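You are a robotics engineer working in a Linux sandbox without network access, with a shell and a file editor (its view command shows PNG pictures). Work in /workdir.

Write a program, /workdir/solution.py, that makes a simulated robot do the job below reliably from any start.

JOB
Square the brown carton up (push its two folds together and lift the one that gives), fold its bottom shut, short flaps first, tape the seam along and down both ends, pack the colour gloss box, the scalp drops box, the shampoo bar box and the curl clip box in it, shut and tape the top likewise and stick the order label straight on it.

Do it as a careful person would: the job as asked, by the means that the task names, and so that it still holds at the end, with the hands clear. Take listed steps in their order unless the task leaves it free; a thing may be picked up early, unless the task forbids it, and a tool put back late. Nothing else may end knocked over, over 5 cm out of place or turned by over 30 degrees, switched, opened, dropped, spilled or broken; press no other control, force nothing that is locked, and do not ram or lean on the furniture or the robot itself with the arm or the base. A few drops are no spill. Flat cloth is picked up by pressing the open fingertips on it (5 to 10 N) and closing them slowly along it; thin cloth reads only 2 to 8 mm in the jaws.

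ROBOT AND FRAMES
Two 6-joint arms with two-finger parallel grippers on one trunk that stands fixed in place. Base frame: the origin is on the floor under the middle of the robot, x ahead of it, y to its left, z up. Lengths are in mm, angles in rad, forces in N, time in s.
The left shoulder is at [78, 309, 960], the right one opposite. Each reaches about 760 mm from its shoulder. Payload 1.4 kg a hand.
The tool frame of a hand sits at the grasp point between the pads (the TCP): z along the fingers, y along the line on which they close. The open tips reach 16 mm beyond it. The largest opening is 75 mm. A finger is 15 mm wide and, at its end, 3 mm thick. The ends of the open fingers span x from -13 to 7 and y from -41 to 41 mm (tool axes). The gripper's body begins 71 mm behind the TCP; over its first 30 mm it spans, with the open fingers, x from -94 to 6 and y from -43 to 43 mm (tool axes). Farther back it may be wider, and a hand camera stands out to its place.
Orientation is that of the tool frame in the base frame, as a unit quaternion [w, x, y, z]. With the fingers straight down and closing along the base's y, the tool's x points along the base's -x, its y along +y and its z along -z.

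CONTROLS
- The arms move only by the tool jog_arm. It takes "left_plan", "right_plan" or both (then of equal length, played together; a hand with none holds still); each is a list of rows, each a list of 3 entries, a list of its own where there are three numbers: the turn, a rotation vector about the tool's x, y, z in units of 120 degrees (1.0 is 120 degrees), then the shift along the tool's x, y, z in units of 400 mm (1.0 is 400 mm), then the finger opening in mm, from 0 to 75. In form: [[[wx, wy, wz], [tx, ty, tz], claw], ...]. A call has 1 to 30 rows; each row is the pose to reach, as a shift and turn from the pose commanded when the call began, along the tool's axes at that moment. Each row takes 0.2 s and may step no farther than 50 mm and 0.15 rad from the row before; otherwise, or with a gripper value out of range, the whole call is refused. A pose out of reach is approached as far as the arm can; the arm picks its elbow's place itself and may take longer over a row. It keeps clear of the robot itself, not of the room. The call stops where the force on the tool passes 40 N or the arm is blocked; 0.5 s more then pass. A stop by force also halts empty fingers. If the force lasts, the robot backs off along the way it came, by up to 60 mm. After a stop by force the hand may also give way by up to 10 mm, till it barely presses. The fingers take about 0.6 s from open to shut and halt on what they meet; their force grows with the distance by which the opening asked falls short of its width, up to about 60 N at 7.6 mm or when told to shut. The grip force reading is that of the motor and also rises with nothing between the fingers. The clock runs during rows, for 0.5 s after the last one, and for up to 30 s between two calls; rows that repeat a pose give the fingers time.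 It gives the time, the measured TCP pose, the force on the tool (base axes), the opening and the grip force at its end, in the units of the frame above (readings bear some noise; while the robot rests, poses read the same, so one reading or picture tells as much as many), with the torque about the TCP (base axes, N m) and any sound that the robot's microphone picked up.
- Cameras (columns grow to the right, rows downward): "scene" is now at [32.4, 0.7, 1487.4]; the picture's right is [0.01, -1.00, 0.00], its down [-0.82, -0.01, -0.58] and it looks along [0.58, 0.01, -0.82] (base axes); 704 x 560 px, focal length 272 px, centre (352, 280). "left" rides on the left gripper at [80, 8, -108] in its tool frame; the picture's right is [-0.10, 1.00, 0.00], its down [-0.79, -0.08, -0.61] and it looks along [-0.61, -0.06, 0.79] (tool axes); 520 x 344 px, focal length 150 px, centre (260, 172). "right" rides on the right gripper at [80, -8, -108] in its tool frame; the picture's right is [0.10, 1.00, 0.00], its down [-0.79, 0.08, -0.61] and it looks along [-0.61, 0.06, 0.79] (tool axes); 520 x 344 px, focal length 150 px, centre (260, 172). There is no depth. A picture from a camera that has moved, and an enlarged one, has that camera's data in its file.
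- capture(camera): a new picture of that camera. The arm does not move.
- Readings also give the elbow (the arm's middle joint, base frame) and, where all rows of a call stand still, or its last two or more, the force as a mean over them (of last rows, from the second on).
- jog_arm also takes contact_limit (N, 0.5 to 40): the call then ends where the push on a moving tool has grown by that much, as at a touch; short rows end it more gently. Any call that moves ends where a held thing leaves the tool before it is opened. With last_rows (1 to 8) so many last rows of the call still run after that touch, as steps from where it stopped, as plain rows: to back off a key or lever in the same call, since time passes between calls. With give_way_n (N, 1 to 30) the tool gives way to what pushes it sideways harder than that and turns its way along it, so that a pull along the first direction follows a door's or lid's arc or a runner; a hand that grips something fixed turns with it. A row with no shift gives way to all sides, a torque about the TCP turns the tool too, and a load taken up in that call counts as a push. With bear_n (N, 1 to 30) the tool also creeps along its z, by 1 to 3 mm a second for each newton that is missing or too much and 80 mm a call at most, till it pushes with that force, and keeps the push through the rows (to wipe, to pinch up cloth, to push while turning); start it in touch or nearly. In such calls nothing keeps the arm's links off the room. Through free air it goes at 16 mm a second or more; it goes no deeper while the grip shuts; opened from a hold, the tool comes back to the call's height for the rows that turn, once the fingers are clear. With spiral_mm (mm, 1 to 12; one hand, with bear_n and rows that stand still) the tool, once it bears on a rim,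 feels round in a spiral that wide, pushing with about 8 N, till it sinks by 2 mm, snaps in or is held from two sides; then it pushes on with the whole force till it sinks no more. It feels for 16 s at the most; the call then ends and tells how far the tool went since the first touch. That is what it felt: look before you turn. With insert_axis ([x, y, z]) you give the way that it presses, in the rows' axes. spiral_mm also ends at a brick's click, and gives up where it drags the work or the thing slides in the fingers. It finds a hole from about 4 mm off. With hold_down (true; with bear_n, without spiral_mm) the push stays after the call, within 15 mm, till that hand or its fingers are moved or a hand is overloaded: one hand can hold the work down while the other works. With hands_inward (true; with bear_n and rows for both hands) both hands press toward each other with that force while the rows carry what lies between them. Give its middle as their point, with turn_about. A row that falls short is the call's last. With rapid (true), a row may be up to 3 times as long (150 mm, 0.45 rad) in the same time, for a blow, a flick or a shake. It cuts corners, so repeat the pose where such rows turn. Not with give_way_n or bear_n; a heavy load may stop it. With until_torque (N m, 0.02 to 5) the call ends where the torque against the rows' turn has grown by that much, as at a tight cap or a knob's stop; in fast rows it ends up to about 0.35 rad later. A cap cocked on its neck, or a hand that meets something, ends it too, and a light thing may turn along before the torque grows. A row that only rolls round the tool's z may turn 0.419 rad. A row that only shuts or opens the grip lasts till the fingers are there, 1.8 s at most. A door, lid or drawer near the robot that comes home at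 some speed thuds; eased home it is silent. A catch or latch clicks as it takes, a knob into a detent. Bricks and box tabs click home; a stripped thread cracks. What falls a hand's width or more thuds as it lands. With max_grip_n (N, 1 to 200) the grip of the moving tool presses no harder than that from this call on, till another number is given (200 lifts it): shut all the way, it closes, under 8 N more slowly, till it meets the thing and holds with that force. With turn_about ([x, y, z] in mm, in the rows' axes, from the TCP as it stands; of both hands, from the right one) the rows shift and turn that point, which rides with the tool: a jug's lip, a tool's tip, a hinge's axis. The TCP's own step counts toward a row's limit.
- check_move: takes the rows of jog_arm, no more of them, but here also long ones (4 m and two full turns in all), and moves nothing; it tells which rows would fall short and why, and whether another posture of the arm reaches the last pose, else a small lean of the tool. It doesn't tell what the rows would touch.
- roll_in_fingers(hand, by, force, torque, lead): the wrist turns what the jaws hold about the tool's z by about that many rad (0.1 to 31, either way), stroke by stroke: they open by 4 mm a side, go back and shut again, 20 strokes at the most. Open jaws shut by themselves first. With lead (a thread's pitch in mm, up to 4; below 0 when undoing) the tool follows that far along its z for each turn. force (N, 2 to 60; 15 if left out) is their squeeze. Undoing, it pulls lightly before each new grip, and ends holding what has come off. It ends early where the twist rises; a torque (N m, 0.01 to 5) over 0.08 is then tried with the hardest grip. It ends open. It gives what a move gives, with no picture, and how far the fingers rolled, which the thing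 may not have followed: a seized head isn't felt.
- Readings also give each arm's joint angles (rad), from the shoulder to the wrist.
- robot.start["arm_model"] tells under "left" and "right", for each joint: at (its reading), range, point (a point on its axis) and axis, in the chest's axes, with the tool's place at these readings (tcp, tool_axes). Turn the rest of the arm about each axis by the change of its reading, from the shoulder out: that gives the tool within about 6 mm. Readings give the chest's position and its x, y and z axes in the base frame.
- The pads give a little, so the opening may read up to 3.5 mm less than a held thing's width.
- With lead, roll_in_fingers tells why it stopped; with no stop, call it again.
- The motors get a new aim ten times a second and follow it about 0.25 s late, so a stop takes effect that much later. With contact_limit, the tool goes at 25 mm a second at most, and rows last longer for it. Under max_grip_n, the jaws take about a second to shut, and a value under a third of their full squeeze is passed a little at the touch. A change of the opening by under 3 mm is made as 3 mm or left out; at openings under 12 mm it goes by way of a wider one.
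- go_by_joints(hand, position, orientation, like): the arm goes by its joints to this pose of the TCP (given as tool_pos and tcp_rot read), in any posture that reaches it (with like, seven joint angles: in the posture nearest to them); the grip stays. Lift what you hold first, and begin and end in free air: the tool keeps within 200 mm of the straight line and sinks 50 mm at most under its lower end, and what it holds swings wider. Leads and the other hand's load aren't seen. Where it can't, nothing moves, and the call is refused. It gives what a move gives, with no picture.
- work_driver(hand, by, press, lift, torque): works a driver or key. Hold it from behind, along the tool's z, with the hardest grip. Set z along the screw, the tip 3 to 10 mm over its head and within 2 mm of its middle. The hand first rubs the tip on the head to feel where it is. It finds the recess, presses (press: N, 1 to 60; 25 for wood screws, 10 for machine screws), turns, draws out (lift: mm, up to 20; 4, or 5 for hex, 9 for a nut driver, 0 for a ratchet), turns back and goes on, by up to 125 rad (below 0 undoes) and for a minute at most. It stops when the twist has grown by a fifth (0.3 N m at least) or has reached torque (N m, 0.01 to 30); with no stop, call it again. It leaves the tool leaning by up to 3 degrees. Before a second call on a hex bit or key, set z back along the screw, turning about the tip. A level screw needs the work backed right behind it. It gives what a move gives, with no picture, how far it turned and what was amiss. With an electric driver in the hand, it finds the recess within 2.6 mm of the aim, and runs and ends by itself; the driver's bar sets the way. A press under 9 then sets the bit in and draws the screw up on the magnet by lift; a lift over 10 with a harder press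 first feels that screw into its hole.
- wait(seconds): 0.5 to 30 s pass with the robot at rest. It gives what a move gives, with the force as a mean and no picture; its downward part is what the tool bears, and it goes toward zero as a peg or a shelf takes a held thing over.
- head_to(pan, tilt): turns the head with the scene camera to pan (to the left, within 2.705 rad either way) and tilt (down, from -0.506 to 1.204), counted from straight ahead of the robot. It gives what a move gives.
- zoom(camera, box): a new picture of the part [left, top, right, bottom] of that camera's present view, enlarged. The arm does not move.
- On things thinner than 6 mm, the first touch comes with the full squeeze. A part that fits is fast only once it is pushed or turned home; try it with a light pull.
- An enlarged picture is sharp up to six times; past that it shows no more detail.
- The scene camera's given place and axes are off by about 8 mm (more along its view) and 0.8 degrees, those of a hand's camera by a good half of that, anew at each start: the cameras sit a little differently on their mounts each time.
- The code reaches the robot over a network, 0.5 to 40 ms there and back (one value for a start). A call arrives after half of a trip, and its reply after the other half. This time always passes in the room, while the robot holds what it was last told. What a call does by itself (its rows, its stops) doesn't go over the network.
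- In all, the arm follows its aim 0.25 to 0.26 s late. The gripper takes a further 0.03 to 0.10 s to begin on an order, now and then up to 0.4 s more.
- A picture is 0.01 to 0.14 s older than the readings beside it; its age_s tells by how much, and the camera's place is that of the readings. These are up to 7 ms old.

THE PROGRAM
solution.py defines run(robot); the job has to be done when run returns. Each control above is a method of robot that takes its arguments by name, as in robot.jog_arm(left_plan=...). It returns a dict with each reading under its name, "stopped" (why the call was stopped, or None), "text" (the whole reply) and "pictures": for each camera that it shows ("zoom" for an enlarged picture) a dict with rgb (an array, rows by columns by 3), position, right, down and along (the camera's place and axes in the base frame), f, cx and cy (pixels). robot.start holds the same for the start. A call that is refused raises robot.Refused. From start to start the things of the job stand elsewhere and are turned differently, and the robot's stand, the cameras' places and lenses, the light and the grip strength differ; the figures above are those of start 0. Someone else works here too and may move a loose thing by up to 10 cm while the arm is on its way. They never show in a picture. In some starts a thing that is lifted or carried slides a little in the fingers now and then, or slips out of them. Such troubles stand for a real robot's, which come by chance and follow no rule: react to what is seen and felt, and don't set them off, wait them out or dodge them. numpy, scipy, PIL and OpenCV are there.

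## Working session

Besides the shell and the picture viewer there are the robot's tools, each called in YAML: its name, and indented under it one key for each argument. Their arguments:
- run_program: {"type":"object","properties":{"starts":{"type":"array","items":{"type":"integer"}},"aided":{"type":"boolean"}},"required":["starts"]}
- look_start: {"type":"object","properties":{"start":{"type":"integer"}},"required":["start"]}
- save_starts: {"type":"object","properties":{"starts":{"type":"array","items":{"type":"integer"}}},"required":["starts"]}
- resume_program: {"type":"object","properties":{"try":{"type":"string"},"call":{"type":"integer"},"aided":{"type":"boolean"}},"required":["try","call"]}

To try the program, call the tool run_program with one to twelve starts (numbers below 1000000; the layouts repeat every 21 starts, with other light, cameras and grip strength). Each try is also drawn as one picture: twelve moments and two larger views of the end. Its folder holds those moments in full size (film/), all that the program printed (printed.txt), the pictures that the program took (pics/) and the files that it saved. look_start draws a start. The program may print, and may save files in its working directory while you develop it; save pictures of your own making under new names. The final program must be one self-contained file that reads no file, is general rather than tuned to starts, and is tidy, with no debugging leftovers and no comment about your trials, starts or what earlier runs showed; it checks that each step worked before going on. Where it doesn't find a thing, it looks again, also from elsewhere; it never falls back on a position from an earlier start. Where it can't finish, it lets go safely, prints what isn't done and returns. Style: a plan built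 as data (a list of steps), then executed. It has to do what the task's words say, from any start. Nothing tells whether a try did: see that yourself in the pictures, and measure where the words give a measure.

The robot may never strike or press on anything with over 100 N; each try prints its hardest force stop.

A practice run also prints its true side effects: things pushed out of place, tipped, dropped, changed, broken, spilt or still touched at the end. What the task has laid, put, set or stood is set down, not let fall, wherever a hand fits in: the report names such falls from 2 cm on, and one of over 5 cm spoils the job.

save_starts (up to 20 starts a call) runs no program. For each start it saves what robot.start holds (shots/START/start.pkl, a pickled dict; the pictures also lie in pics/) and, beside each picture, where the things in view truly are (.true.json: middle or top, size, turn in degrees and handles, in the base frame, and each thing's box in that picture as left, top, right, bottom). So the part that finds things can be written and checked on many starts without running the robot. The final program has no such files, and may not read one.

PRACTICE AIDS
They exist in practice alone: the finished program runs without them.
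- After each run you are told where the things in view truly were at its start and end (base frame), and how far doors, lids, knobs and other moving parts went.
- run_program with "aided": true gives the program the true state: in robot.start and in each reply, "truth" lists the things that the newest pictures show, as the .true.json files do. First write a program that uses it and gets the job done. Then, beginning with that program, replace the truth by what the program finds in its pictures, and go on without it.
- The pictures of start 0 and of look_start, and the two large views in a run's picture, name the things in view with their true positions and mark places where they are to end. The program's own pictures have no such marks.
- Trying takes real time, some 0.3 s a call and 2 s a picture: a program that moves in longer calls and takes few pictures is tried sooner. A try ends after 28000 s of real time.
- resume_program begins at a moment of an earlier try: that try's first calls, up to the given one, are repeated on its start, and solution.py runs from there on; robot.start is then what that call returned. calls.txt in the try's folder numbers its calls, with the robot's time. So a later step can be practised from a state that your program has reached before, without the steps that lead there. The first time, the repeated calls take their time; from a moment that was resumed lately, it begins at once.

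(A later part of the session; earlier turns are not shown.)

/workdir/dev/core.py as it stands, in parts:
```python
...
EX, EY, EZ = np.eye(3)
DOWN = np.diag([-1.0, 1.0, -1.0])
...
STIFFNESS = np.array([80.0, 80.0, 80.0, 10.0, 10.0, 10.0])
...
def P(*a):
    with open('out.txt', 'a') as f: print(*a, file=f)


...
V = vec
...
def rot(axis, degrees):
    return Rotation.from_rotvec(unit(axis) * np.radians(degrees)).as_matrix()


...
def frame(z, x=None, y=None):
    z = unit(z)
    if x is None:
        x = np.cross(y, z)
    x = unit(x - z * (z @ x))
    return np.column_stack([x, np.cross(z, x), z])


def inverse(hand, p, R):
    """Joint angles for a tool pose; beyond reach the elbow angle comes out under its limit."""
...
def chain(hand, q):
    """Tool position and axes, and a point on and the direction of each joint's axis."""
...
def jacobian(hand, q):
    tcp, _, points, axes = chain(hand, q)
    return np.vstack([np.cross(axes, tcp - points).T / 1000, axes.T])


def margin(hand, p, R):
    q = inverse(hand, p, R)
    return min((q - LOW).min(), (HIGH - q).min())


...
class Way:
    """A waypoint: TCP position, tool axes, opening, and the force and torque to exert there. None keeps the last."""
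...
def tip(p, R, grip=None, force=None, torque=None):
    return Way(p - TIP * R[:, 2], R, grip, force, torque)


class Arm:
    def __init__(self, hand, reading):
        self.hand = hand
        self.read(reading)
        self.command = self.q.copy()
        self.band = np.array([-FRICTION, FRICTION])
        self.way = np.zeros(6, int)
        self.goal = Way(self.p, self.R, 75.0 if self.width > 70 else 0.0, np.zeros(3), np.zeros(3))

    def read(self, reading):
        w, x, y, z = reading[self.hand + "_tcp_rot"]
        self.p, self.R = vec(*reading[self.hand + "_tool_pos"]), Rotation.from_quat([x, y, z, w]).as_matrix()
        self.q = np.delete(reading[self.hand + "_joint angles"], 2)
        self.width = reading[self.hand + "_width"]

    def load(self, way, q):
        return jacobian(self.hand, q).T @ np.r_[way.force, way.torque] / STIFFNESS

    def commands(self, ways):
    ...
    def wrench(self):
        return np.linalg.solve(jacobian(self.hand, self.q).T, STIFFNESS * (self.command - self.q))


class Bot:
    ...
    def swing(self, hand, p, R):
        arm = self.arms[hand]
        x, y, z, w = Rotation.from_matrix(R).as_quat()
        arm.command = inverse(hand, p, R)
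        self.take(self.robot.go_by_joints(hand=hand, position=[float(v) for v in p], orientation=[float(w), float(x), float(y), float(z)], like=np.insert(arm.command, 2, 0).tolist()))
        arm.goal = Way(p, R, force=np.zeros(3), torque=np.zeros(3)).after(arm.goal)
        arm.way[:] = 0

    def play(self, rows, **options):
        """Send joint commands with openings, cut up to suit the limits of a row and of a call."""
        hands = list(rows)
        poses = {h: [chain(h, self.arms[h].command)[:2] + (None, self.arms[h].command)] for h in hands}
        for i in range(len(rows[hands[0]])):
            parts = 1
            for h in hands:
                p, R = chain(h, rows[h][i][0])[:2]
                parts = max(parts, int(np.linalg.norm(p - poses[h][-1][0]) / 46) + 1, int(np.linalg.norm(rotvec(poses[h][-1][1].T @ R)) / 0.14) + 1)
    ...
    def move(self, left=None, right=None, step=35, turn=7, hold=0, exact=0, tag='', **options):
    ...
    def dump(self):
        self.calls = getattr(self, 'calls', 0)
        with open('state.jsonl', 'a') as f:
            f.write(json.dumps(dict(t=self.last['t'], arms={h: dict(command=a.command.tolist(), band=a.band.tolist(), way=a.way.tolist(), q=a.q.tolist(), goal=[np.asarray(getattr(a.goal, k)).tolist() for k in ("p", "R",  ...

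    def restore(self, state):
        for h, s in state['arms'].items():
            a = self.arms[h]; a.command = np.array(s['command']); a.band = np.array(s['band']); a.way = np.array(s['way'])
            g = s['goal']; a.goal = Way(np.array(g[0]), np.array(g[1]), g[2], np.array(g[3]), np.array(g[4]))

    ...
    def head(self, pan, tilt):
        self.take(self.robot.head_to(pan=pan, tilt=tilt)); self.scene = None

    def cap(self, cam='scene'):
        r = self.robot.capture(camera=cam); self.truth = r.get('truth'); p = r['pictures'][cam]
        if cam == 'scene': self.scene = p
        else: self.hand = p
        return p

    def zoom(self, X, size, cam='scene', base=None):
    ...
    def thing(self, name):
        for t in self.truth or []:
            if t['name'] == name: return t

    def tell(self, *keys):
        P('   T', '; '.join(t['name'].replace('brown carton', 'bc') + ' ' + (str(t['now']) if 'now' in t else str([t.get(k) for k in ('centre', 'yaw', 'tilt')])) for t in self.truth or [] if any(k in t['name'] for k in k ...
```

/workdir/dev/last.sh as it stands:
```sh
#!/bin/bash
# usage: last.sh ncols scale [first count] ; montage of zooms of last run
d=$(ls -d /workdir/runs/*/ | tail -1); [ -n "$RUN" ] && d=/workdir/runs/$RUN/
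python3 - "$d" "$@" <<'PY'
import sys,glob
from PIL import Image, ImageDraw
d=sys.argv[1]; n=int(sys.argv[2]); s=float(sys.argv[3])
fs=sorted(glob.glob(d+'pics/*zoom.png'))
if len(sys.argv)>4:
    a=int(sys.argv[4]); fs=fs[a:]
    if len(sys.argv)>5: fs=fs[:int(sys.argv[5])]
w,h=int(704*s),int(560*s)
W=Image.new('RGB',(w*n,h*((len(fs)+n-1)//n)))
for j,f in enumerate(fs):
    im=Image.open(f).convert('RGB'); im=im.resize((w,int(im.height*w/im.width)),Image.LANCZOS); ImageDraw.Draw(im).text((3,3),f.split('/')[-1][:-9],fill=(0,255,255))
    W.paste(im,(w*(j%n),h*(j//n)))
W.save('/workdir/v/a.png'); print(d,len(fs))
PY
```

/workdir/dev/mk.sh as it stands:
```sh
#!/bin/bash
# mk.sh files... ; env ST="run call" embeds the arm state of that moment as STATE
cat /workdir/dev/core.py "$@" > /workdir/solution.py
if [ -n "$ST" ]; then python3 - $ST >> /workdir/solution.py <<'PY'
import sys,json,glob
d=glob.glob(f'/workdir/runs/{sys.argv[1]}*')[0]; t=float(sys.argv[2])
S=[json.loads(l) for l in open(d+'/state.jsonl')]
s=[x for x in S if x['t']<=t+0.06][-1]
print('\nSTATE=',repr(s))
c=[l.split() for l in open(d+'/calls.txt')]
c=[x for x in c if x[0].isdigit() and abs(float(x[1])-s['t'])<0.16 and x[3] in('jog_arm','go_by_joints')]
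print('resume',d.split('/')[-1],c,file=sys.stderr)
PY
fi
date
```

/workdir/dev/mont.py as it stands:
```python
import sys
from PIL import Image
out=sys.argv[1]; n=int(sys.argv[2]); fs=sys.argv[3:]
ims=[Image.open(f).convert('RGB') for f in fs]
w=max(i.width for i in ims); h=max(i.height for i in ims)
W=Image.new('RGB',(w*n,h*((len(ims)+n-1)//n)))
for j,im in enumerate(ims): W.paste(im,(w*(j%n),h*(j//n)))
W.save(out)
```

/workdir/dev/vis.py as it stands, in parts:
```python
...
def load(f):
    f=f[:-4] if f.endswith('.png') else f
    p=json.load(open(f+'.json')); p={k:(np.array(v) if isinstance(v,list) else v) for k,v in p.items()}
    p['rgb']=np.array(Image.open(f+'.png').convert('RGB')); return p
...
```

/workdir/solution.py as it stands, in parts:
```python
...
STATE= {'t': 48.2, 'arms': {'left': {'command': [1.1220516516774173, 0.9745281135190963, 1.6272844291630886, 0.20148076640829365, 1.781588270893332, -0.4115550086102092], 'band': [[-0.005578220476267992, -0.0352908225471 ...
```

```bash
cd /workdir && python3 dev/mont.py v/a.png 3 runs/005_start11/pics/{011,012,017,018,024,025,029,030}_zoom.png; python3 dev/mont.py v/b.png 2 runs/004_start11/pics/{005,006,007,008}_zoom.png
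```

```text
(no output)
```

View /workdir/v/a.png

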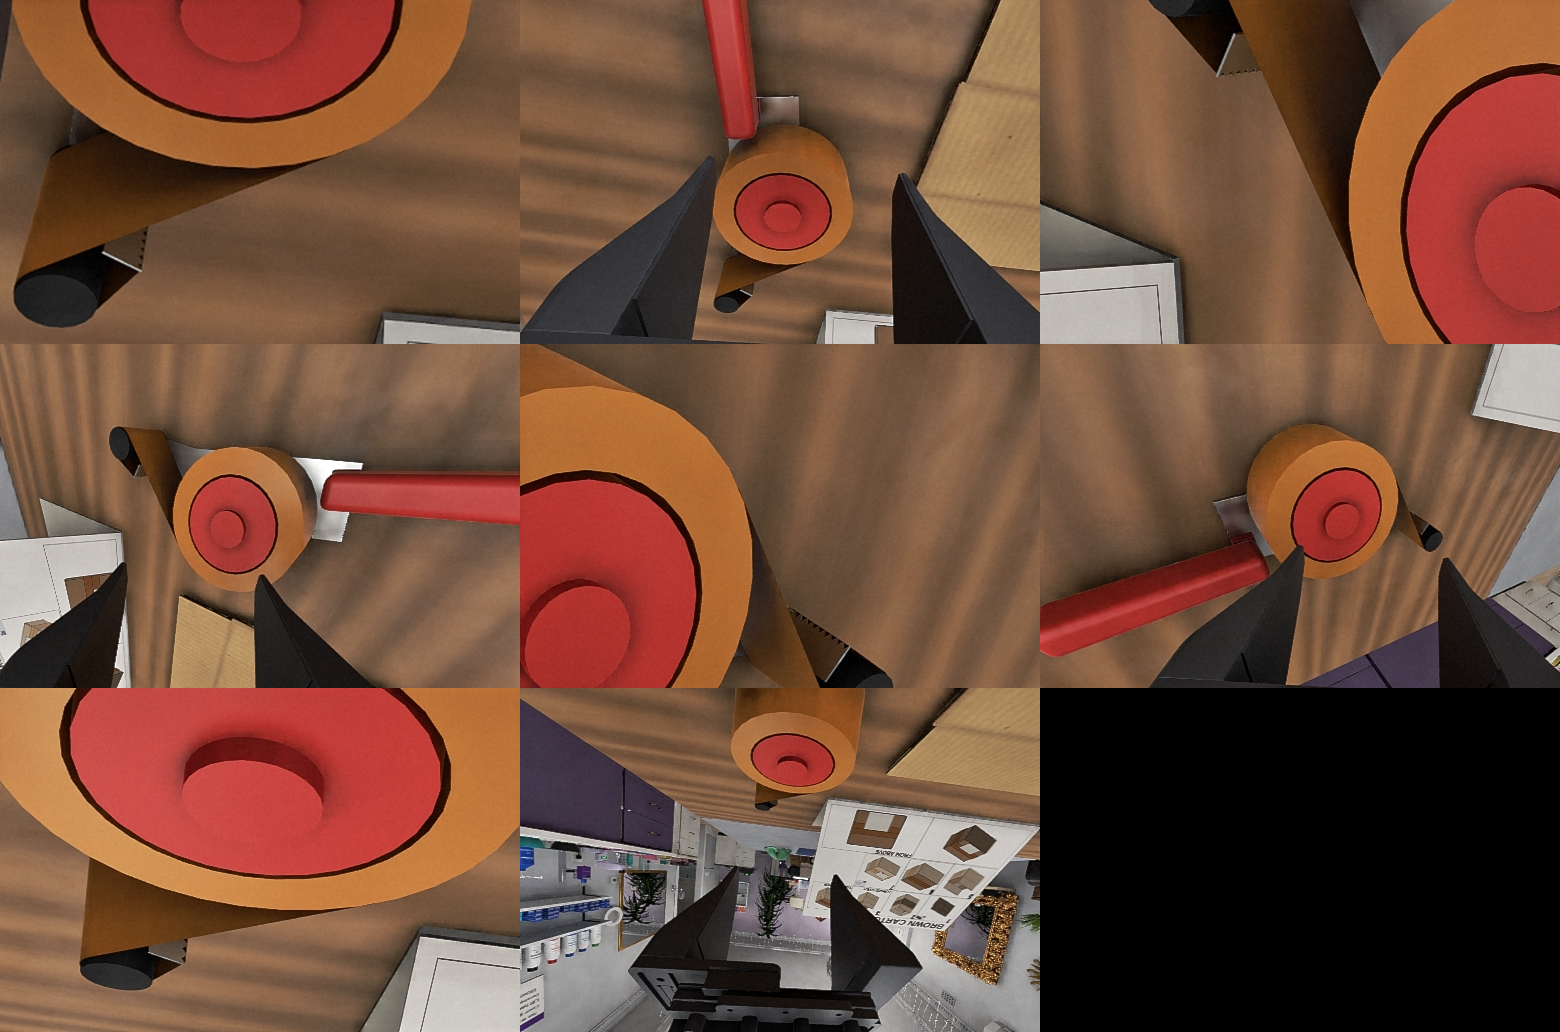

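View /workdir/v/b.png

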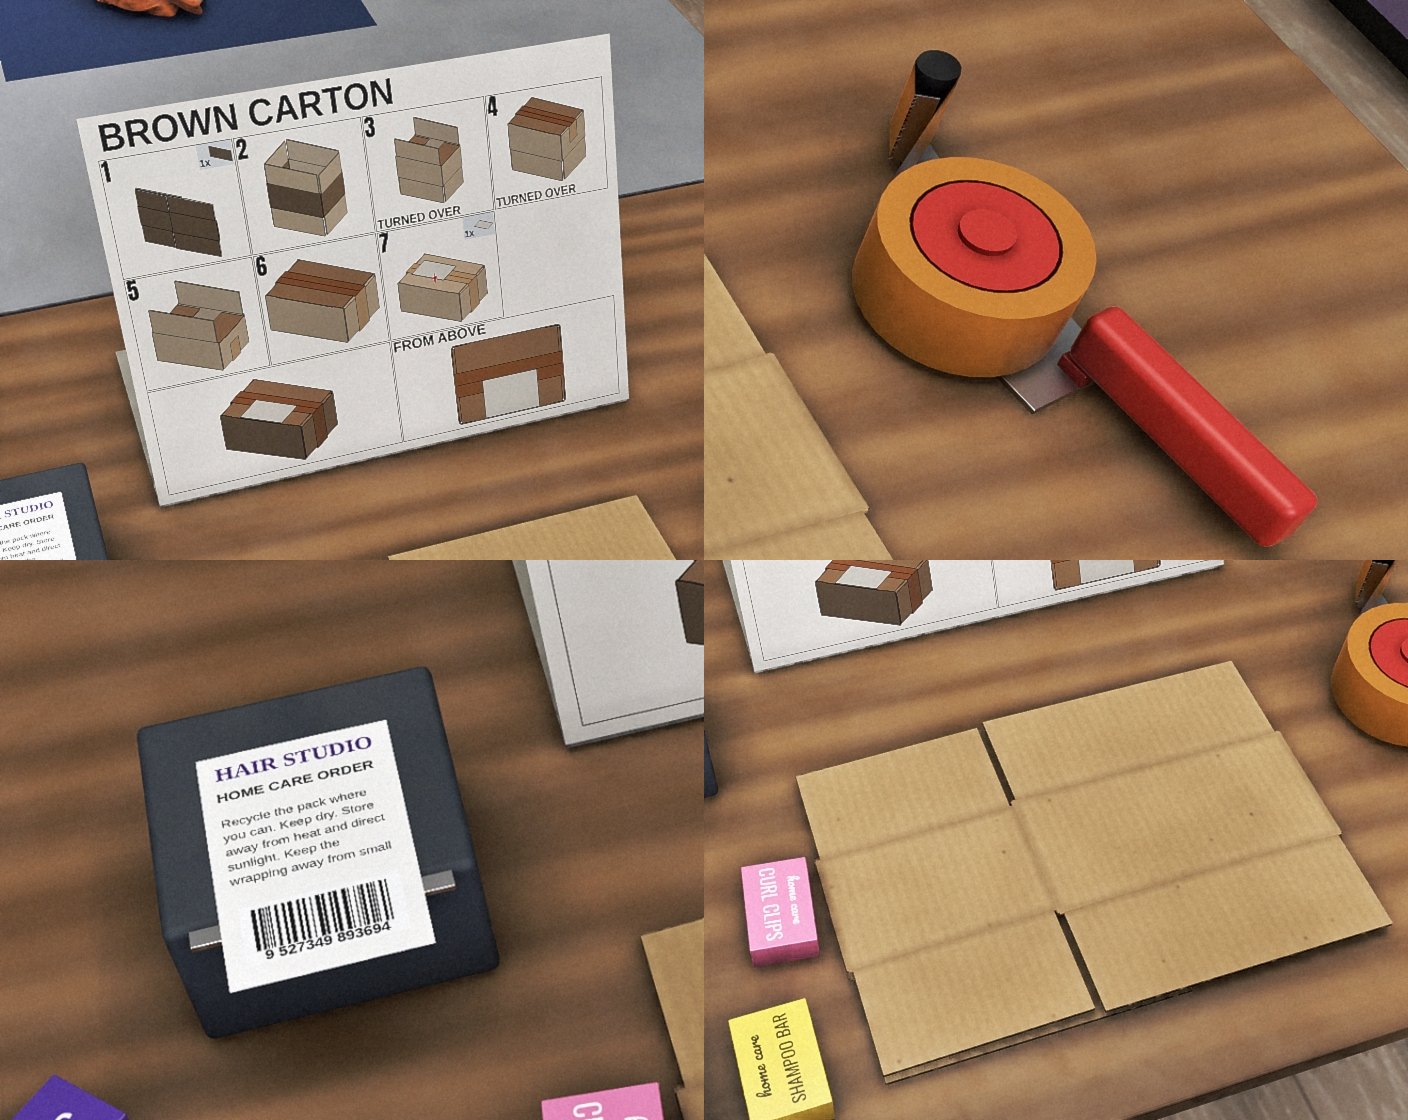

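```bash
cd /workdir && cat dev/vis.py; ls shots/3 shots/3/pics; python3 - <<'E'
import sys; sys.path.insert(0,'dev')
import pickle,numpy as np,cv2,json,glob
from PIL import Image
ims=[]
for s in range(20):
    st=pickle.load(open(f'shots/{s}/start.pkl','rb')); p=st['pictures']['scene']
    sc=0.25
    xs=np.arange(1000,150,-1/sc); ys=np.arange(550,-950,-1/sc)
    X=np.stack(np.broadcast_arrays(xs[:,None],ys[None,:],740.),-1)
    d=X-np.array(p['position']); z=d@np.array(p['along'])
    u=p['cx']+p['f']*(d@np.array(p['right']))/z; v=p['cy']+p['f']*(d@np.array(p['down']))/z
    im=cv2.remap(np.array(p['rgb']),u.astype('f4'),v.astype('f4'),cv2.INTER_LINEAR)
    for x in range(200,1000,200):
        for y in range(-800,600,200): cv2.circle(im,(int((550-y)*sc),int((1000-x)*sc)),1,(0,255,255) if y else (255,0,0),-1)
    cv2.putText(im,str(s),(3,14),0,0.5,(0,255,255),1)
    ims.append(im)
Image.fromarray(np.vstack([np.hstack(ims[i:i+4]) for i in range(0,20,4)])).save('v/a.png')
E
```

```text
import numpy as np, json, cv2, sys
from PIL import Image
def load(f):
    f=f[:-4] if f.endswith('.png') else f
    p=json.load(open(f+'.json')); p={k:(np.array(v) if isinstance(v,list) else v) for k,v in p.items()}
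    p['rgb']=np.array(Image.open(f+'.png').convert('RGB')); return p
def projs(p,P):
    d=P-p['position']; z=d@p['along']
    return p['cx']+p['f']*(d@p['right'])/z, p['cy']+p['f']*(d@p['down'])/z
def rect(p,O,U,W,ur,wr,s=3,grid=20):
    u=np.arange(ur[0],ur[1],1/s); w=np.arange(wr[1],wr[0],-1/s)
    P=np.array(O,float)+u[None,:,None]*np.array(U,float)+w[:,None,None]*np.array(W,float)
    a,b=projs(p,P)
    im=cv2.remap(p['rgb'],(a-0.5).astype(np.float32),(b-0.5).astype(np.float32),cv2.INTER_LINEAR)
    if grid:
        o=im.copy()
        for g in range(int(np.ceil(ur[0]/grid))*grid,ur[1],grid):
            x=int((g-ur[0])*s); cv2.line(o,(x,0),(x,im.shape[0]),(0,255,255),1); cv2.putText(im,str(g),(x+1,10),0,0.35,(255,255,0),1); cv2.putText(o,str(g),(x+1,10),0,0.35,(255,255,0),1)
        for g in range(int(np.ceil(wr[0]/grid))*grid,wr[1],grid):
            y=int((wr[1]-g)*s); cv2.line(o,(0,y),(im.shape[1],y),(0,255,255),1); cv2.putText(im,str(g),(0,y-2),0,0.35,(255,255,0),1); cv2.putText(o,str(g),(0,y-2),0,0.35,(255,255,0),1)
        im=cv2.addWeighted(im,0.7,o,0.3,0)
    return im
def back(p,u,v,z):
    d=p['along']+p['right']*(u-p['cx'])/p['f']+p['down']*(v-p['cy'])/p['f']
    return p['position']+d*(z-p['position'][2])/d[2]
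shots/3:
pics
start.pkl

shots/3/pics:
000_left.json
000_left.png
000_left.true.json
000_right.json
000_right.png
000_right.true.json
000_scene.json
000_scene.png
000_scene.true.json
```

View /workdir/v/a.png

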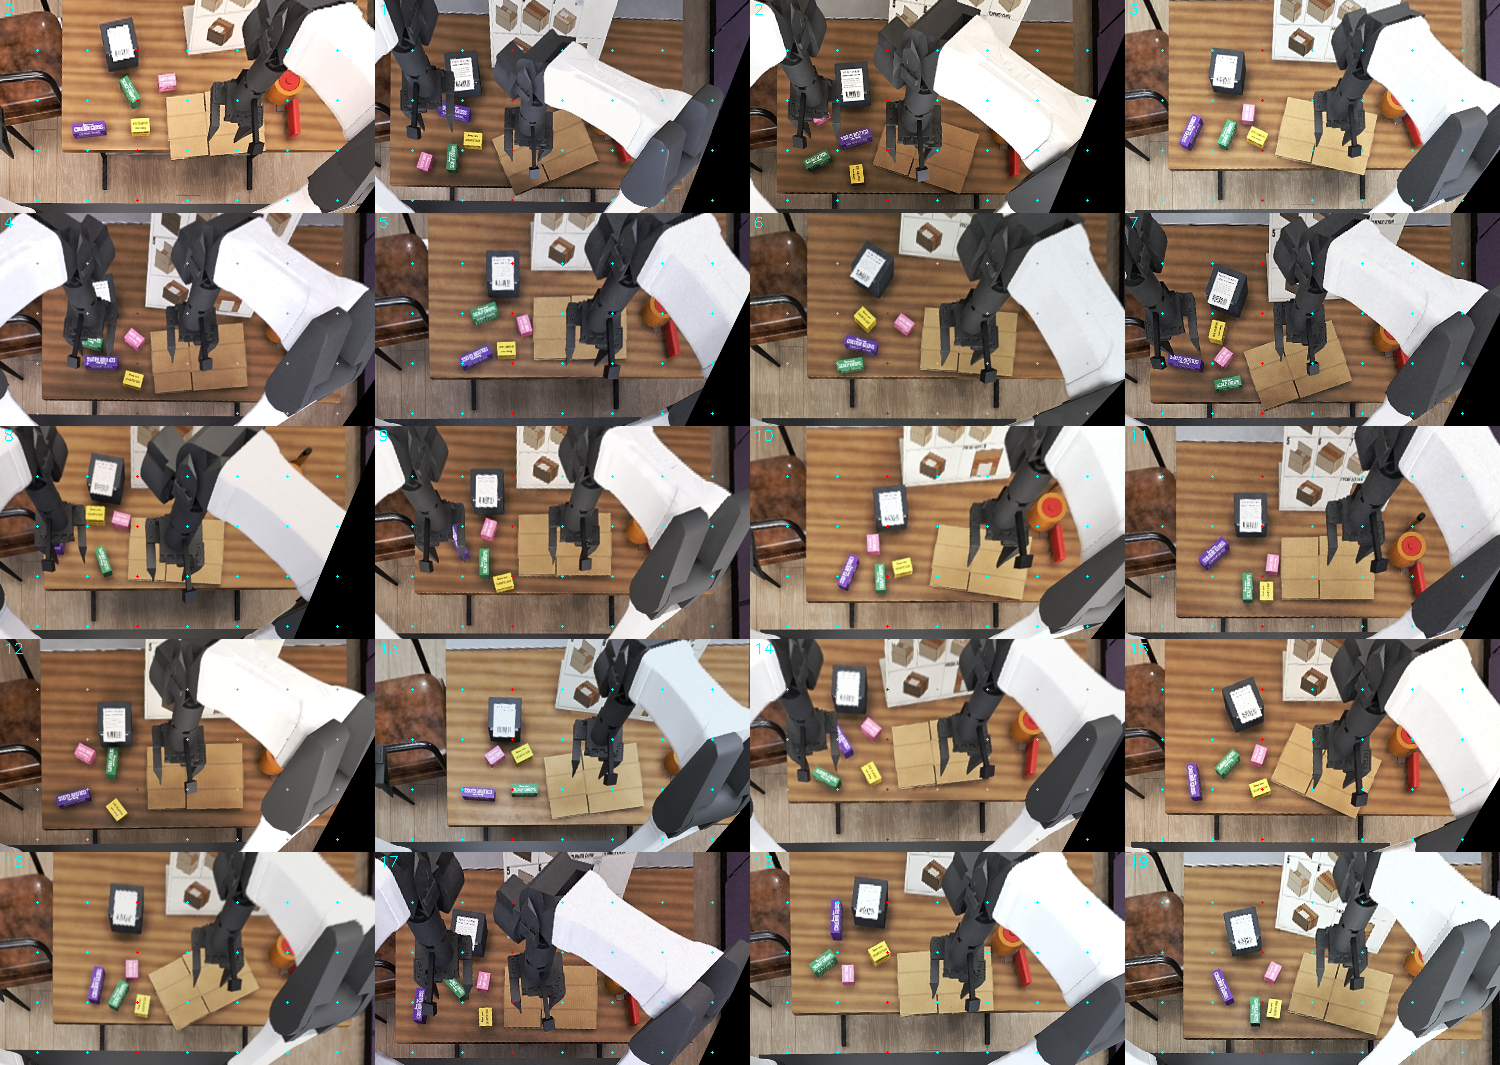

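```bash
cd /workdir && cat > dev/reach.py <<'E'
import sys; sys.path.insert(0,'/workdir/dev')
from core import *
def gunpose(roller,d,p,tau,ug):
    p=np.radians(p); t=np.radians(tau)
    u=-d*np.cos(p)-EZ*np.sin(p); w=-d*np.sin(p)+EZ*np.cos(p); n=np.cross(u,w)
    return roller-(141.5-ug)*u+32.5*w, frame(-n*np.cos(t)+u*np.sin(t),y=w)
def worst(c,psi,H,tau,ug,ps=(85,75,45,45,55),show=False):
    d=V(np.cos(np.radians(psi)),np.sin(np.radians(psi)),0); c=V(c[0],c[1],740+H)
    pts=[(-135,-55,ps[0]),(-122,12,ps[1]),(0,12,(ps[1]+ps[2])/2),(122,12,ps[2]),(124,-75,ps[3]),(135,-70,ps[4])]
    m=9
    for s,z,p in pts:
        P_,R=gunpose(c+s*d+z*EZ,d,p,tau,ug); mm=margin('right',P_,R); m=min(m,mm)
        if show: print(P_,np.degrees(inverse('right',P_,R)),round(mm,2))
    return m
if __name__=='__main__':
  for tau in (0,25,45,55):
    for psi in (90,110,135,160,180):
        row=[]
        for c in ((400,-150),(400,-300),(480,-150),(480,-300),(560,-150),(560,-300)):
            row.append('%5.2f/%5.2f'%(worst(c,psi,172,tau,-55),worst(c,psi,103,tau,-55)))
        print(tau,psi,'  '.join(row))
E
python3 dev/reach.py
```

```text
0 90 -1.00/-1.00  -1.00/-1.00  -1.00/-1.00  -1.00/-1.00  -1.00/-1.00  -1.00/-1.00
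0 110 -1.00/-1.00  -1.00/-1.00  -1.00/-1.00  -1.00/-1.00  -1.00/-1.00  -1.00/-1.00
0 135 -1.00/-1.00  -1.00/-2.65  -1.00/-1.00  -1.00/-1.00  -1.00/-1.00  -1.00/-1.00
0 160 -1.00/-1.68  -3.09/-3.44  -1.00/-1.00  -2.94/-3.20  -1.00/-1.00  -1.00/-1.00
0 180 -1.75/-1.88  -1.76/-1.88  -1.76/-1.87  -1.77/-1.87  -2.00/-1.98  -2.20/-2.19
25 90 -1.01/-1.01  -1.08/-1.08  -1.02/-1.02  -0.94/-0.94  -1.05/-1.05  -0.83/-0.83
25 110 -1.04/-1.04  -0.87/-0.87  -0.89/-0.89  -0.69/-0.69  -0.80/-0.80  -0.60/-0.60
25 135 -0.76/-0.76  -0.51/-0.51  -0.60/-0.60  -0.37/-0.37  -0.51/-0.51  -0.32/-0.32
25 160 -0.40/-0.40  -0.55/-0.21  -0.25/-0.25  -0.51/-0.30  -0.48/-0.29  -1.13/-0.95
25 180 -0.02/-0.03  -0.79/-0.67  -0.72/-0.52  -1.26/-1.09  -1.47/-1.29  -1.97/-1.81
45 90 -1.05/-1.05  -1.01/-1.01  -1.08/-1.08  -1.02/-1.02  -1.04/-1.04  -0.94/-0.94
45 110 -0.98/-0.98  -0.80/-0.80  -0.98/-0.98  -1.03/-1.03  -1.07/-1.07  -0.86/-0.86
45 135 -0.98/-0.98  -1.04/-1.04  -0.86/-0.86  -0.51/-0.51  -0.68/-0.68  -0.38/-0.38
45 160 -0.70/-0.70  -0.63/-0.38  -0.32/-0.32  -0.62/-0.34  -0.85/-0.59  -1.27/-1.03
45 180 -0.22/-0.13  -0.55/-0.36  -0.84/-0.57  -1.18/-0.94  -1.57/-1.33  -1.88/-1.66
55 90 -1.07/-1.07  -0.85/-0.85  -1.06/-1.06  -1.00/-1.00  -1.39/-1.13  -1.07/-1.07
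55 110 -0.83/-0.83  -0.81/-0.81  -1.04/-1.04  -0.95/-0.95  -0.98/-0.98  -1.02/-1.02
55 135 -0.79/-0.79  -1.08/-1.08  -1.05/-1.05  -0.68/-0.68  -0.80/-0.80  -0.57/-0.46
55 160 -0.97/-0.97  -0.80/-0.58  -0.43/-0.43  -0.69/-0.40  -1.02/-0.74  -1.35/-1.09
55 180 -0.23/-0.24  -0.53/-0.30  -0.91/-0.63  -1.17/-0.89  -1.63/-1.38  -1.87/-1.62
```

```bash
cd /workdir && sed -i 's/frame(-n\*np.cos(t)+u\*np.sin(t),y=w)/frame(-n*np.cos(t)+u*np.sin(t),y=-w)/; s/for tau in (0,25,45,55)/for tau in (-15,0,15,30)/; s/(90,110,135,160,180)/(70,90,110,130,150)/' dev/reach.py && python3 dev/reach.py; python3 - <<'E'
import json,glob
for s in range(20):
    T=[]
    for f in glob.glob(f'/workdir/shots/{s}/pics/*.true.json'):
        t=json.load(open(f)); T+= t if isinstance(t,list) else t.get('things',[])
    g=[t for t in T if 'gun' in t['name']]; c=[t for t in T if t['name']=='brown carton']
    print(s, g and (g[0]['centre'],g[0].get('yaw')), c and (c[0]['centre'],c[0]['yaw']))
print(g or T[0])
E
```

```text
-15 70  0.01/-0.77  -0.00/-0.52   0.12/-0.42   0.20/-0.31  -0.12/-0.21   0.21/-0.14
-15 90  0.09/-0.45  -0.08/-0.44   0.20/-0.26   0.07/-0.22   0.23/-0.08   0.22/-0.03
-15 110  0.00/-0.36  -0.17/-0.81   0.11/-0.16  -0.08/-0.52   0.23/ 0.02   0.04/-0.28
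-15 130 -0.12/-0.59  -0.43/-2.78  -0.05/-0.44  -0.15/-1.13   0.04/-0.27  -0.14/-0.63
-15 150 -0.21/-1.43  -2.77/-3.29  -0.17/-0.93  -1.66/-2.10  -0.16/-0.60  -0.95/-1.34
0 70  0.16/ 0.02   0.27/ 0.04   0.20/ 0.25   0.44/ 0.27  -0.52/-0.36   0.57/ 0.44
0 90  0.30/ 0.08   0.44/ 0.14   0.51/ 0.36   0.52/ 0.26   0.64/ 0.47   0.63/ 0.41
0 110  0.47/ 0.23   0.23/-0.12   0.55/ 0.30   0.39/-0.01   0.63/ 0.41   0.46/ 0.13
0 130  0.36/-0.02  -0.05/-1.20   0.42/ 0.03   0.03/-0.33   0.46/ 0.13   0.25/-0.11
0 150  0.00/-0.40  -0.51/-1.29   0.09/-0.25  -0.06/-1.72   0.27/-0.08   0.11/-0.22
15 70 -0.88/-0.61   0.24/ 0.24  -0.94/-0.69   0.33/ 0.33  -1.24/-1.02  -0.18/ 0.38
15 90  0.25/ 0.25   0.38/ 0.38   0.36/ 0.36   0.54/ 0.54  -0.16/ 0.41   0.66/ 0.66
15 110  0.41/ 0.41   0.48/ 0.32   0.59/ 0.59   0.60/ 0.47   0.74/ 0.74   0.81/ 0.61
15 130  0.60/ 0.45   0.17/-0.07   0.65/ 0.54   0.22/ 0.04   0.78/ 0.59   0.39/ 0.25
15 150  0.22/ 0.03  -0.24/-0.73   0.26/ 0.09  -0.07/-0.15  -0.07/ 0.27  -0.63/-0.38
30 70 -1.57/-1.31  -0.27/ 0.07  -1.86/-1.60  -0.59/-0.29  -2.20/-1.96  -1.02/-0.74
30 90 -0.59/-0.28   0.38/ 0.38  -0.70/-0.40   0.47/ 0.47  -0.96/-0.68   0.53/ 0.55
30 110  0.39/ 0.39   0.48/ 0.48   0.50/ 0.50   0.65/ 0.65   0.61/ 0.61   0.80/ 0.80
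30 130  0.52/ 0.52   0.44/ 0.21   0.71/ 0.71   0.46/ 0.26   0.53/ 0.88  -0.23/ 0.42
30 150  0.49/ 0.29   0.18/-0.00   0.48/ 0.30  -0.35/-0.01  -0.52/-0.22  -0.96/-0.67
0 [] ([491.0, -202.0, 742.0], -85.0)
1 [] ([368.0, -78.0, 742.0], -67.0)
2 [] []
3 [] ([495.0, -185.0, 742.0], -103.0)
4 [] ([405.0, -169.0, 742.0], -85.0)
5 [] []
6 [] ([493.0, -239.0, 742.0], -95.0)
7 [] ([364.0, -80.0, 742.0], -71.0)
8 [] []
9 [] []
10 [] ([463.0, -290.0, 742.0], -99.0)
11 ([464.0, -586.0, 769.0], 10.0) []
12 [] ([440.0, -145.0, 742.0], -90.0)
13 [] ([407.0, -234.0, 742.0], -82.0)
14 [] ([527.0, -153.0, 742.0], -84.0)
15 [] []
16 [] ([429.0, -200.0, 742.0], -63.0)
17 [] []
18 [] ([459.0, -154.0, 742.0], -88.0)
19 [] ([446.0, -228.0, 742.0], -106.0)
{'name': 'brown carton', 'centre': [446.0, -228.0, 742.0], 'size': [220.0, 96.0, 4.0], 'yaw': -106.0, 'tilt': 0, 'foot_top_z': [740.0, 743.0]}
```

```bash
cd /workdir
python3 - <<'E'
import sys; sys.path.insert(0,'/workdir/dev')
from core import *
def grasp(c,yaw,tau,ug):
    u=rot(EZ,yaw)@EX; w=np.cross(EZ,u); t=np.radians(tau)
    return V(c[0],c[1],769)+ug*u-17.5*w, frame(-EZ*np.cos(t)+u*np.sin(t),y=-w)
for c in ((464,-536),(464,-586),(500,-470),(640,-640),(680,-520)):
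  for tau in (0,20,30):
    print(c,tau,[round(margin('right',*grasp(c,y,tau,-55)),2) for y in (-10,0,10,20,30,40,60)])
E
cat > dev/e12.py <<'E'
def gunpose(roller,d,p,tau,ug):
    p=np.radians(p); t=np.radians(tau)
    u=-d*np.cos(p)-EZ*np.sin(p); w=-d*np.sin(p)+EZ*np.cos(p); n=np.cross(u,w)
    return roller-(141.5-ug)*u+32.5*w, frame(-n*np.cos(t)+u*np.sin(t),y=-w)
def run(robot):
    b=Bot(robot)
    b.head(-0.5,0.9)
    b.swing('left',V(330,250,950),DOWN)
    tau,ug=20,-50
    u=rot(EZ,10)@EX; w=np.cross(EZ,u); G=V(464,-536,765)+ug*u-17.5*w
    u=rot(EZ,22)@EX; w=np.cross(EZ,u); t=np.radians(tau); R=frame(-EZ*np.cos(t)+u*np.sin(t),y=-w)
    b.swing('right',G+V(0,0,130),R)
    b.move(right=Way(G+V(0,0,50),R,75),exact=1)
    b.move(right=Way(G,R,75),exact=2,tag='down')
    b.zoom(G,400); b.tell('gun'); b.zoom(b.right.p,200,'right')
    b.move(right=Way(grip=0),hold=3,tag='shut')
    b.zoom(G,400); b.tell('gun'); b.zoom(b.right.p,200,'right')
    b.move(right=Way(G+V(0,0,100)),step=10,hold=2,tag='lift'); P(b.right.wrench(),b.last['right_torque'])
    b.zoom(G+V(0,0,100),400); b.tell('gun')
    b.move(right=Way(G+V(0,0,70)),step=10,hold=2,tag='lower'); P(b.right.wrench(),b.last['right_torque'])
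    d=rot(EZ,100)@EX
    p,R=gunpose(V(440,-370,860),d,50,tau,ug)
    b.move(right=[Way(G+V(0,0,200)),Way(p,R)],step=20,turn=4,hold=2,tag='posed'); P(b.right.wrench(),b.last['right_torque'])
    b.zoom(p,600); b.tell('gun'); b.cap('right')
E
dev/mk.sh dev/e12.py
```

```text
(464, -536) 0 [np.float64(-0.6), np.float64(-0.39), np.float64(-0.19), np.float64(0.0), np.float64(0.18), np.float64(0.36), np.float64(0.5)]
(464, -536) 20 [np.float64(-0.55), np.float64(-0.32), np.float64(-0.11), np.float64(0.1), np.float64(0.29), np.float64(0.48), np.float64(0.32)]
(464, -536) 30 [np.float64(-0.55), np.float64(-0.32), np.float64(-0.09), np.float64(0.13), np.float64(0.34), np.float64(0.53), np.float64(0.14)]
(464, -586) 0 [np.float64(-0.5), np.float64(-0.3), np.float64(-0.11), np.float64(0.08), np.float64(0.26), np.float64(0.43), np.float64(0.17)]
(464, -586) 20 [np.float64(-0.45), np.float64(-0.23), np.float64(-0.02), np.float64(0.18), np.float64(0.37), np.float64(0.53), np.float64(-0.28)]
(464, -586) 30 [np.float64(-0.45), np.float64(-0.23), np.float64(-0.01), np.float64(0.21), np.float64(0.41), np.float64(0.51), np.float64(-0.43)]
(500, -470) 0 [np.float64(-0.79), np.float64(-0.58), np.float64(-0.37), np.float64(-0.18), np.float64(0.01), np.float64(0.2), np.float64(0.54)]
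(500, -470) 20 [np.float64(-0.76), np.float64(-0.53), np.float64(-0.31), np.float64(-0.09), np.float64(0.11), np.float64(0.31), np.float64(0.51)]
(500, -470) 30 [np.float64(-0.77), np.float64(-0.53), np.float64(-0.3), np.float64(-0.07), np.float64(0.14), np.float64(0.35), np.float64(0.44)]
(640, -640) 0 [np.float64(-0.64), np.float64(-0.71), np.float64(-0.85), np.float64(-1.0), np.float64(-1.17), np.float64(-1.35), np.float64(-1.69)]
(640, -640) 20 [np.float64(-0.62), np.float64(-0.42), np.float64(-0.32), np.float64(-0.6), np.float64(-0.91), np.float64(-1.22), np.float64(-1.84)]
(640, -640) 30 [np.float64(-0.64), np.float64(-0.43), np.float64(-0.22), np.float64(-0.44), np.float64(-0.81), np.float64(-1.19), np.float64(-1.94)]
(680, -520) 0 [np.float64(-0.86), np.float64(-0.65), np.float64(-0.56), np.float64(-0.69), np.float64(-0.85), np.float64(-1.02), np.float64(-1.36)]
(680, -520) 20 [np.float64(-0.85), np.float64(-0.64), np.float64(-0.43), np.float64(-0.22), np.float64(-0.44), np.float64(-0.74), np.float64(-1.37)]
(680, -520) 30 [np.float64(-0.85), np.float64(-0.65), np.float64(-0.44), np.float64(-0.23), np.float64(-0.27), np.float64(-0.64), np.float64(-1.4)]
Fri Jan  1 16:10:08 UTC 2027
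```

run_program:
  starts: [12]
  aided: true

```text
start 12: the program crashed; ended at 17 s after 20 calls; force stops 0; side effects: po gun is still touched; picture: runs/019_start12/film.png
truly, at the start (base frame, mm): brown carton middle [440.0, -145.0, 742.0], turned -90.0 degrees; colour gloss box middle [359.0, 245.0, 758.0], turned 14.0 degrees; brown carton inside top [398.0, -145.0, 818.0], turned -90.0 degrees; scalp drops box middle [491.0, 96.0, 758.0], turned 84.0 degrees; shampoo bar box middle [310.0, 81.0, 755.0], turned -53.0 degrees; curl clip box middle [533.0, 201.0, 752.0], turned -28.0 degrees; order label middle [590.0, 80.0, 815.0], turned -90.0 degrees; brown carton left bottom flap middle [358.0, -110.0, 748.0], turned to 0.0 degrees (shut 90.0, open 0.0); brown carton front bottom flap middle [354.0, -145.0, 742.0], turned to 0.0 degrees (shut 90.0, open 0.0); brown carton left wall middle [440.0, -110.0, 748.0], turned to 2.0 degrees (shut 90.0, open 0.0); brown carton back bottom flap middle [354.0, -295.0, 751.0], turned to 0.0 degrees (shut 90.0, open 0.0); brown carton left top flap middle [522.0, -110.0, 748.0], turned to 0.0 degrees (shut 90.0, open 0.0); brown carton front top flap middle [526.0, -145.0, 742.0], turned to 0.0 degrees (shut 90.0, open 0.0); brown carton back wall middle [440.0, -295.0, 751.0], turned to 178.0 degrees (shut 90.0, open 0.0); brown carton back top flap middle [526.0, -295.0, 751.0], turned to 0.0 degrees (shut 90.0, open 0.0); label feeder middle [616.0, 80.0, 777.0], turned -90.0 degrees
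truly, at the end (base frame, mm): brown carton middle [440.0, -145.0, 742.0], turned -90.0 degrees; colour gloss box middle [359.0, 245.0, 758.0], turned 14.0 degrees; brown carton inside top [398.0, -145.0, 818.0], turned -90.0 degrees; scalp drops box middle [491.0, 96.0, 758.0], turned 84.0 degrees; shampoo bar box middle [310.0, 81.0, 755.0], turned -53.0 degrees; curl clip box middle [533.0, 201.0, 752.0], turned -28.0 degrees; order label middle [590.0, 80.0, 815.0], turned -90.0 degrees; red tape gun middle [446.0, -516.0, 817.0], turned 23.0 degrees; brown carton right bottom flap middle [358.0, -330.0, 744.0], turned to -0.0 degrees (shut 90.0, open 0.0); brown carton back wall middle [440.0, -295.0, 751.0], turned to 178.0 degrees (shut 90.0, open 0.0); brown carton back bottom flap middle [354.0, -295.0, 751.0], turned to 0.0 degrees (shut 90.0, open 0.0); brown carton back top flap middle [526.0, -295.0, 751.0], turned to 0.0 degrees (shut 90.0, open 0.0); label feeder middle [616.0, 80.0, 777.0], turned -90.0 degrees; brown carton left bottom flap middle [358.0, -110.0, 748.0], turned to 0.0 degrees (shut 90.0, open 0.0); brown carton front bottom flap middle [354.0, -145.0, 742.0], turned to 0.0 degrees (shut 90.0, open 0.0); brown carton left wall middle [440.0, -110.0, 748.0], turned to 2.0 degrees (shut 90.0, open 0.0)
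truly, parts that move: brown carton left bottom flap turns from 90 (shut) to 0 (open) degrees: 0 at the start, 0 to 0 on the way, 0 at the end; brown carton front bottom flap turns from 90 (shut) to 0 (open) degrees: 0 at the start, 0 to 0 on the way, 0 at the end; brown carton left wall turns from 90 (shut) to 0 (open) degrees: 2 at the start, 2 to 2 on the way, 2 at the end; brown carton back bottom flap turns from 90 (shut) to 0 (open) degrees: 0 at the start, 0 to 0 on the way, 0 at the end; brown carton left top flap turns from 90 (shut) to 0 (open) degrees: 0 at the start, 0 to 0 on the way, 0 at the end; brown carton front top flap turns from 90 (shut) to 0 (open) degrees: 0 at the start, 0 to 0 on the way, 0 at the end; brown carton back wall turns from 90 (shut) to 0 (open) degrees: 178 at the start, 178 to 178 on the way, 178 at the end; brown carton back top flap turns from 90 (shut) to 0 (open) degrees: 0 at the start, 0 to 0 on the way, 0 at the end
Traceback (most recent call last):
  File "solution.py", line 331, in run
    b.move(right=[Way(G+V(0,0,200)),Way(p,R)],step=20,turn=4,hold=2,tag='posed'); P(b.right.wrench(),b.last['right_torque'])
    ~~~~~~^^^^^^^^^^^^^^^^^^^^^^^^^^^^^^^^^^^^^^^^^^^^^^^^^^^^^^^^^^^^^^^^^^^^^^
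  File "solution.py", line 256, in move
    ok = self.play(rows, **options)
  File "solution.py", line 220, in play
    self.take(self.robot.jog_arm(**plans, **options))
              ~~~~~~~~~~~~~~~~~~^^^^^^^^^^^^^^^^^^^^
Refused: row 24 steps farther than a row can; nothing moved
```

```bash
cd /workdir && dev/last.sh 3 0.7 && cat $(ls -d runs/*/ | tail -1)out.txt
```

```text
/workdir/runs/019_start12/ 5
down(2) t=10.8 r p=[ 418.1 -561.7  764.9] e=[ 0.3  0.2 -0.1] re=[-0.3  0.   0.1] F=[-2.1  1.1  4.7] w=75.0
   T red tape gun [[464.0, -536.0, 769.0], 10.0, 0]
shut t=12.4 r p=[ 420.  -567.2  766.1] e=[ 2.2 -5.3  1.1] re=[-1.  -0.8 -0.3] F=[-5.5  8.   2.7] w=21.8
   T red tape gun [[461.0, -524.0, 769.0], 22.0, 0]
lift t=15.5 r p=[ 408.  -556.2  844.5] e=[ -9.8   5.7 -20.5] re=[ 1.2  3.8 -0.2] F=[-0.2 -0.3 -9.1] w=21.8
[-0.8  0.8 11.9 -0.2  0.5  0.1] [-0.16, 0.1, -0.07]
   T red tape gun [[446.0, -515.0, 841.0], 23.0, 8]
lower t=17.1 r p=[ 406.7 -558.7  818.9] e=[-11.1   3.2 -16.1] re=[ 0.5  3.2 -0.4] F=[ 0.5  0.2 -0.7] w=21.8
[ 2.3 -4.3 -1.3  1.1 -0.1  0.6] [-0.07, 0.26, -0.04]
!! reach posed right -1.04
```

View /workdir/v/a.png

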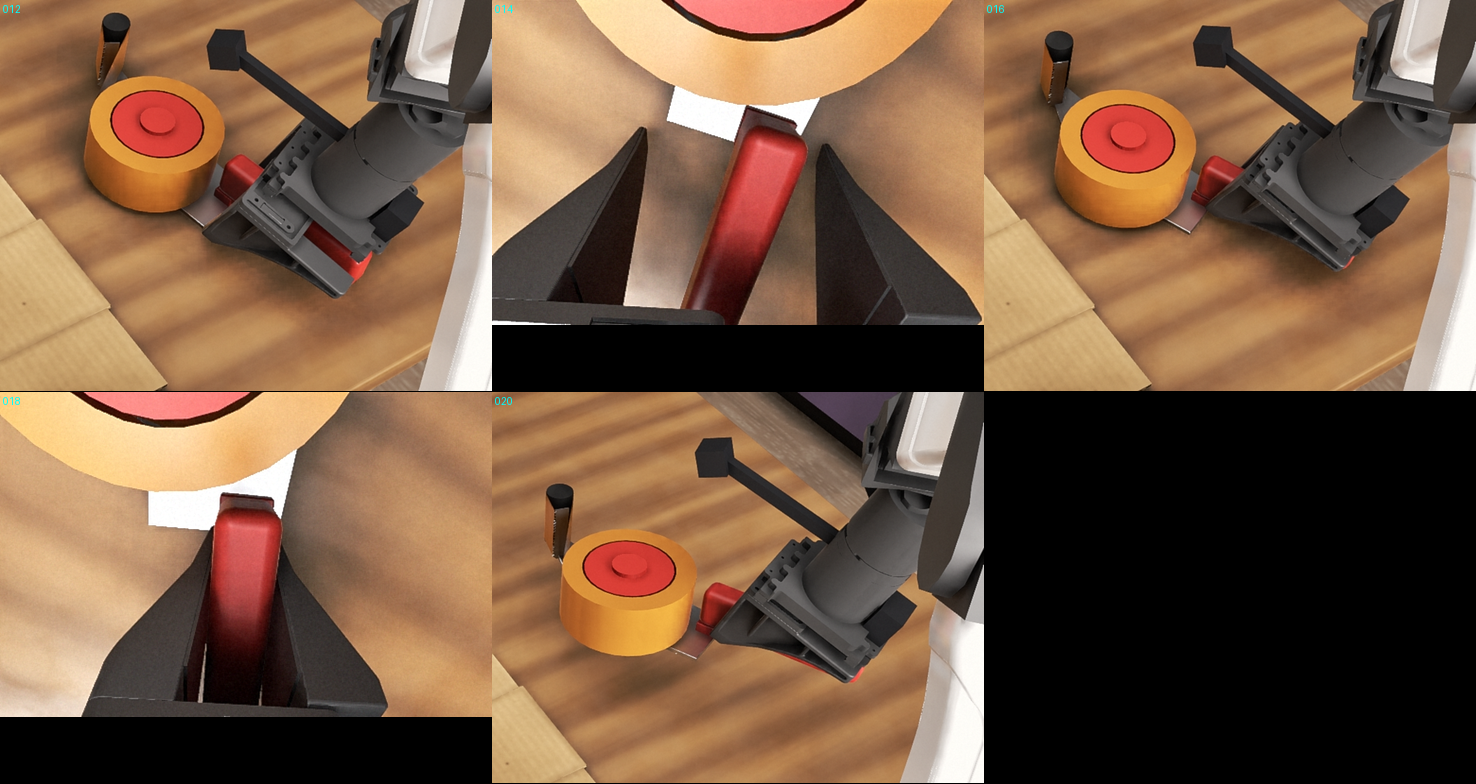

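```bash
cd /workdir && python3 - <<'E'
s=open('dev/core.py').read()
s=s.replace("""        self.way = np.zeros(6, int)
        self.goal""","""        self.way = np.zeros(6, int)
        self.payload = (0.0, np.zeros(3))
        self.goal""")
s=s.replace("""        return jacobian(self.hand, q).T @ np.r_[way.force, way.torque] / STIFFNESS
""","""        weight, centre = self.payload
        return jacobian(self.hand, q).T @ np.r_[way.force + weight * EZ, way.torque + np.cross(way.R @ centre / 1000, weight * EZ)] / STIFFNESS
""")
s=s.replace("""    def play(self""","""    def sweep(self, hand, way, start=None):
        \"\"\"Waypoints to a pose along a straight line in joint space.\"\"\"
        start = start or self.arms[hand].goal
        a, b = inverse(hand, start.p, start.R), inverse(hand, way.p, way.R)
        n = int(np.abs(b - a).max() / 0.08) + 1
        return [Way(*chain(hand, a + (b - a) * k / n)[:2], way.grip) for k in range(1, n)] + [way]

    def play(self""")
s=s.replace("q=a.q.tolist(), goal","q=a.q.tolist(), payload=[a.payload[0],a.payload[1].tolist()], goal")
s=s.replace("            g = s['goal'];","            if 'payload' in s: a.payload = (s['payload'][0], np.array(s['payload'][1]))\n            g = s['goal'];")
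open('dev/core.py','w').write(s)
E
cat > dev/e13.py <<'E'
def gunpose(roller,d,p,tau=20,ug=-50):
    p=np.radians(p); t=np.radians(tau)
    u=-d*np.cos(p)-EZ*np.sin(p); w=-d*np.sin(p)+EZ*np.cos(p); n=np.cross(u,w)
    return roller-(141.5-ug)*u+32.5*w, frame(-n*np.cos(t)+u*np.sin(t),y=-w)
def run(robot):
    b=Bot(robot); b.restore(STATE)
    b.right.payload=(4.5,V(65,-15,22))
    G=b.right.goal.p
    def see(X):
        b.zoom(X,420); P(b.thing('red tape gun'))
    b.move(right=Way(G+V(0,0,130)),step=15,hold=2,tag='up')
    d=rot(EZ,95)@EX
    S=V(500,-380,752+12)
    b.move(right=b.sweep('right',Way(*gunpose(S+V(0,0,110),d,60))),turn=5,hold=2,tag='posed'); see(S+V(0,0,150))
    RL=frame(V(0.5,-0.6,-1),x=V(-1,1,0))
    b.move(left=[tip(V(460,-50,850),RL,0),tip(V(460,-50,750),RL,0)])
    b.move(left=tip(V(460,-50,740),RL,0,force=V(0,0,-12)),hold=1)
    b.move(right=Way(*gunpose(S+V(0,0,25),d,60)),exact=2,step=10,tag='near'); see(S+V(0,0,60))
    b.move(right=Way(*gunpose(S+V(0,0,-3),d,60),force=V(0,0,-4)),step=5,hold=2,tag='down'); see(S+V(0,0,60)); P(b.right.wrench())
    for s in (30,60,90):
        b.move(right=Way(*gunpose(S+V(0,0,-3)+s*d,d,60),force=V(0,0,-4)),step=5,hold=2,tag=str(s)); see(S+V(0,40,60)); P(b.right.wrench())
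    b.move(right=Way(*gunpose(S+V(0,0,25)+130*d,d,60),force=V(0,0,0)),step=5,hold=2,tag='off'); see(S+V(0,40,60)); P(b.right.wrench())
    b.move(right=Way(*gunpose(S+V(0,0,35)+170*d,d,60),force=V(0,0,0)),step=5,hold=2,tag='off'); see(S+V(0,40,60)); P(b.right.wrench())
    P([t['name'] for t in b.truth])
E
ST="019 17.1" dev/mk.sh dev/e13.py
```

```text
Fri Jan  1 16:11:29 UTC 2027resume 019_start12 [['19', '17.1', 's', 'jog_arm']]
```

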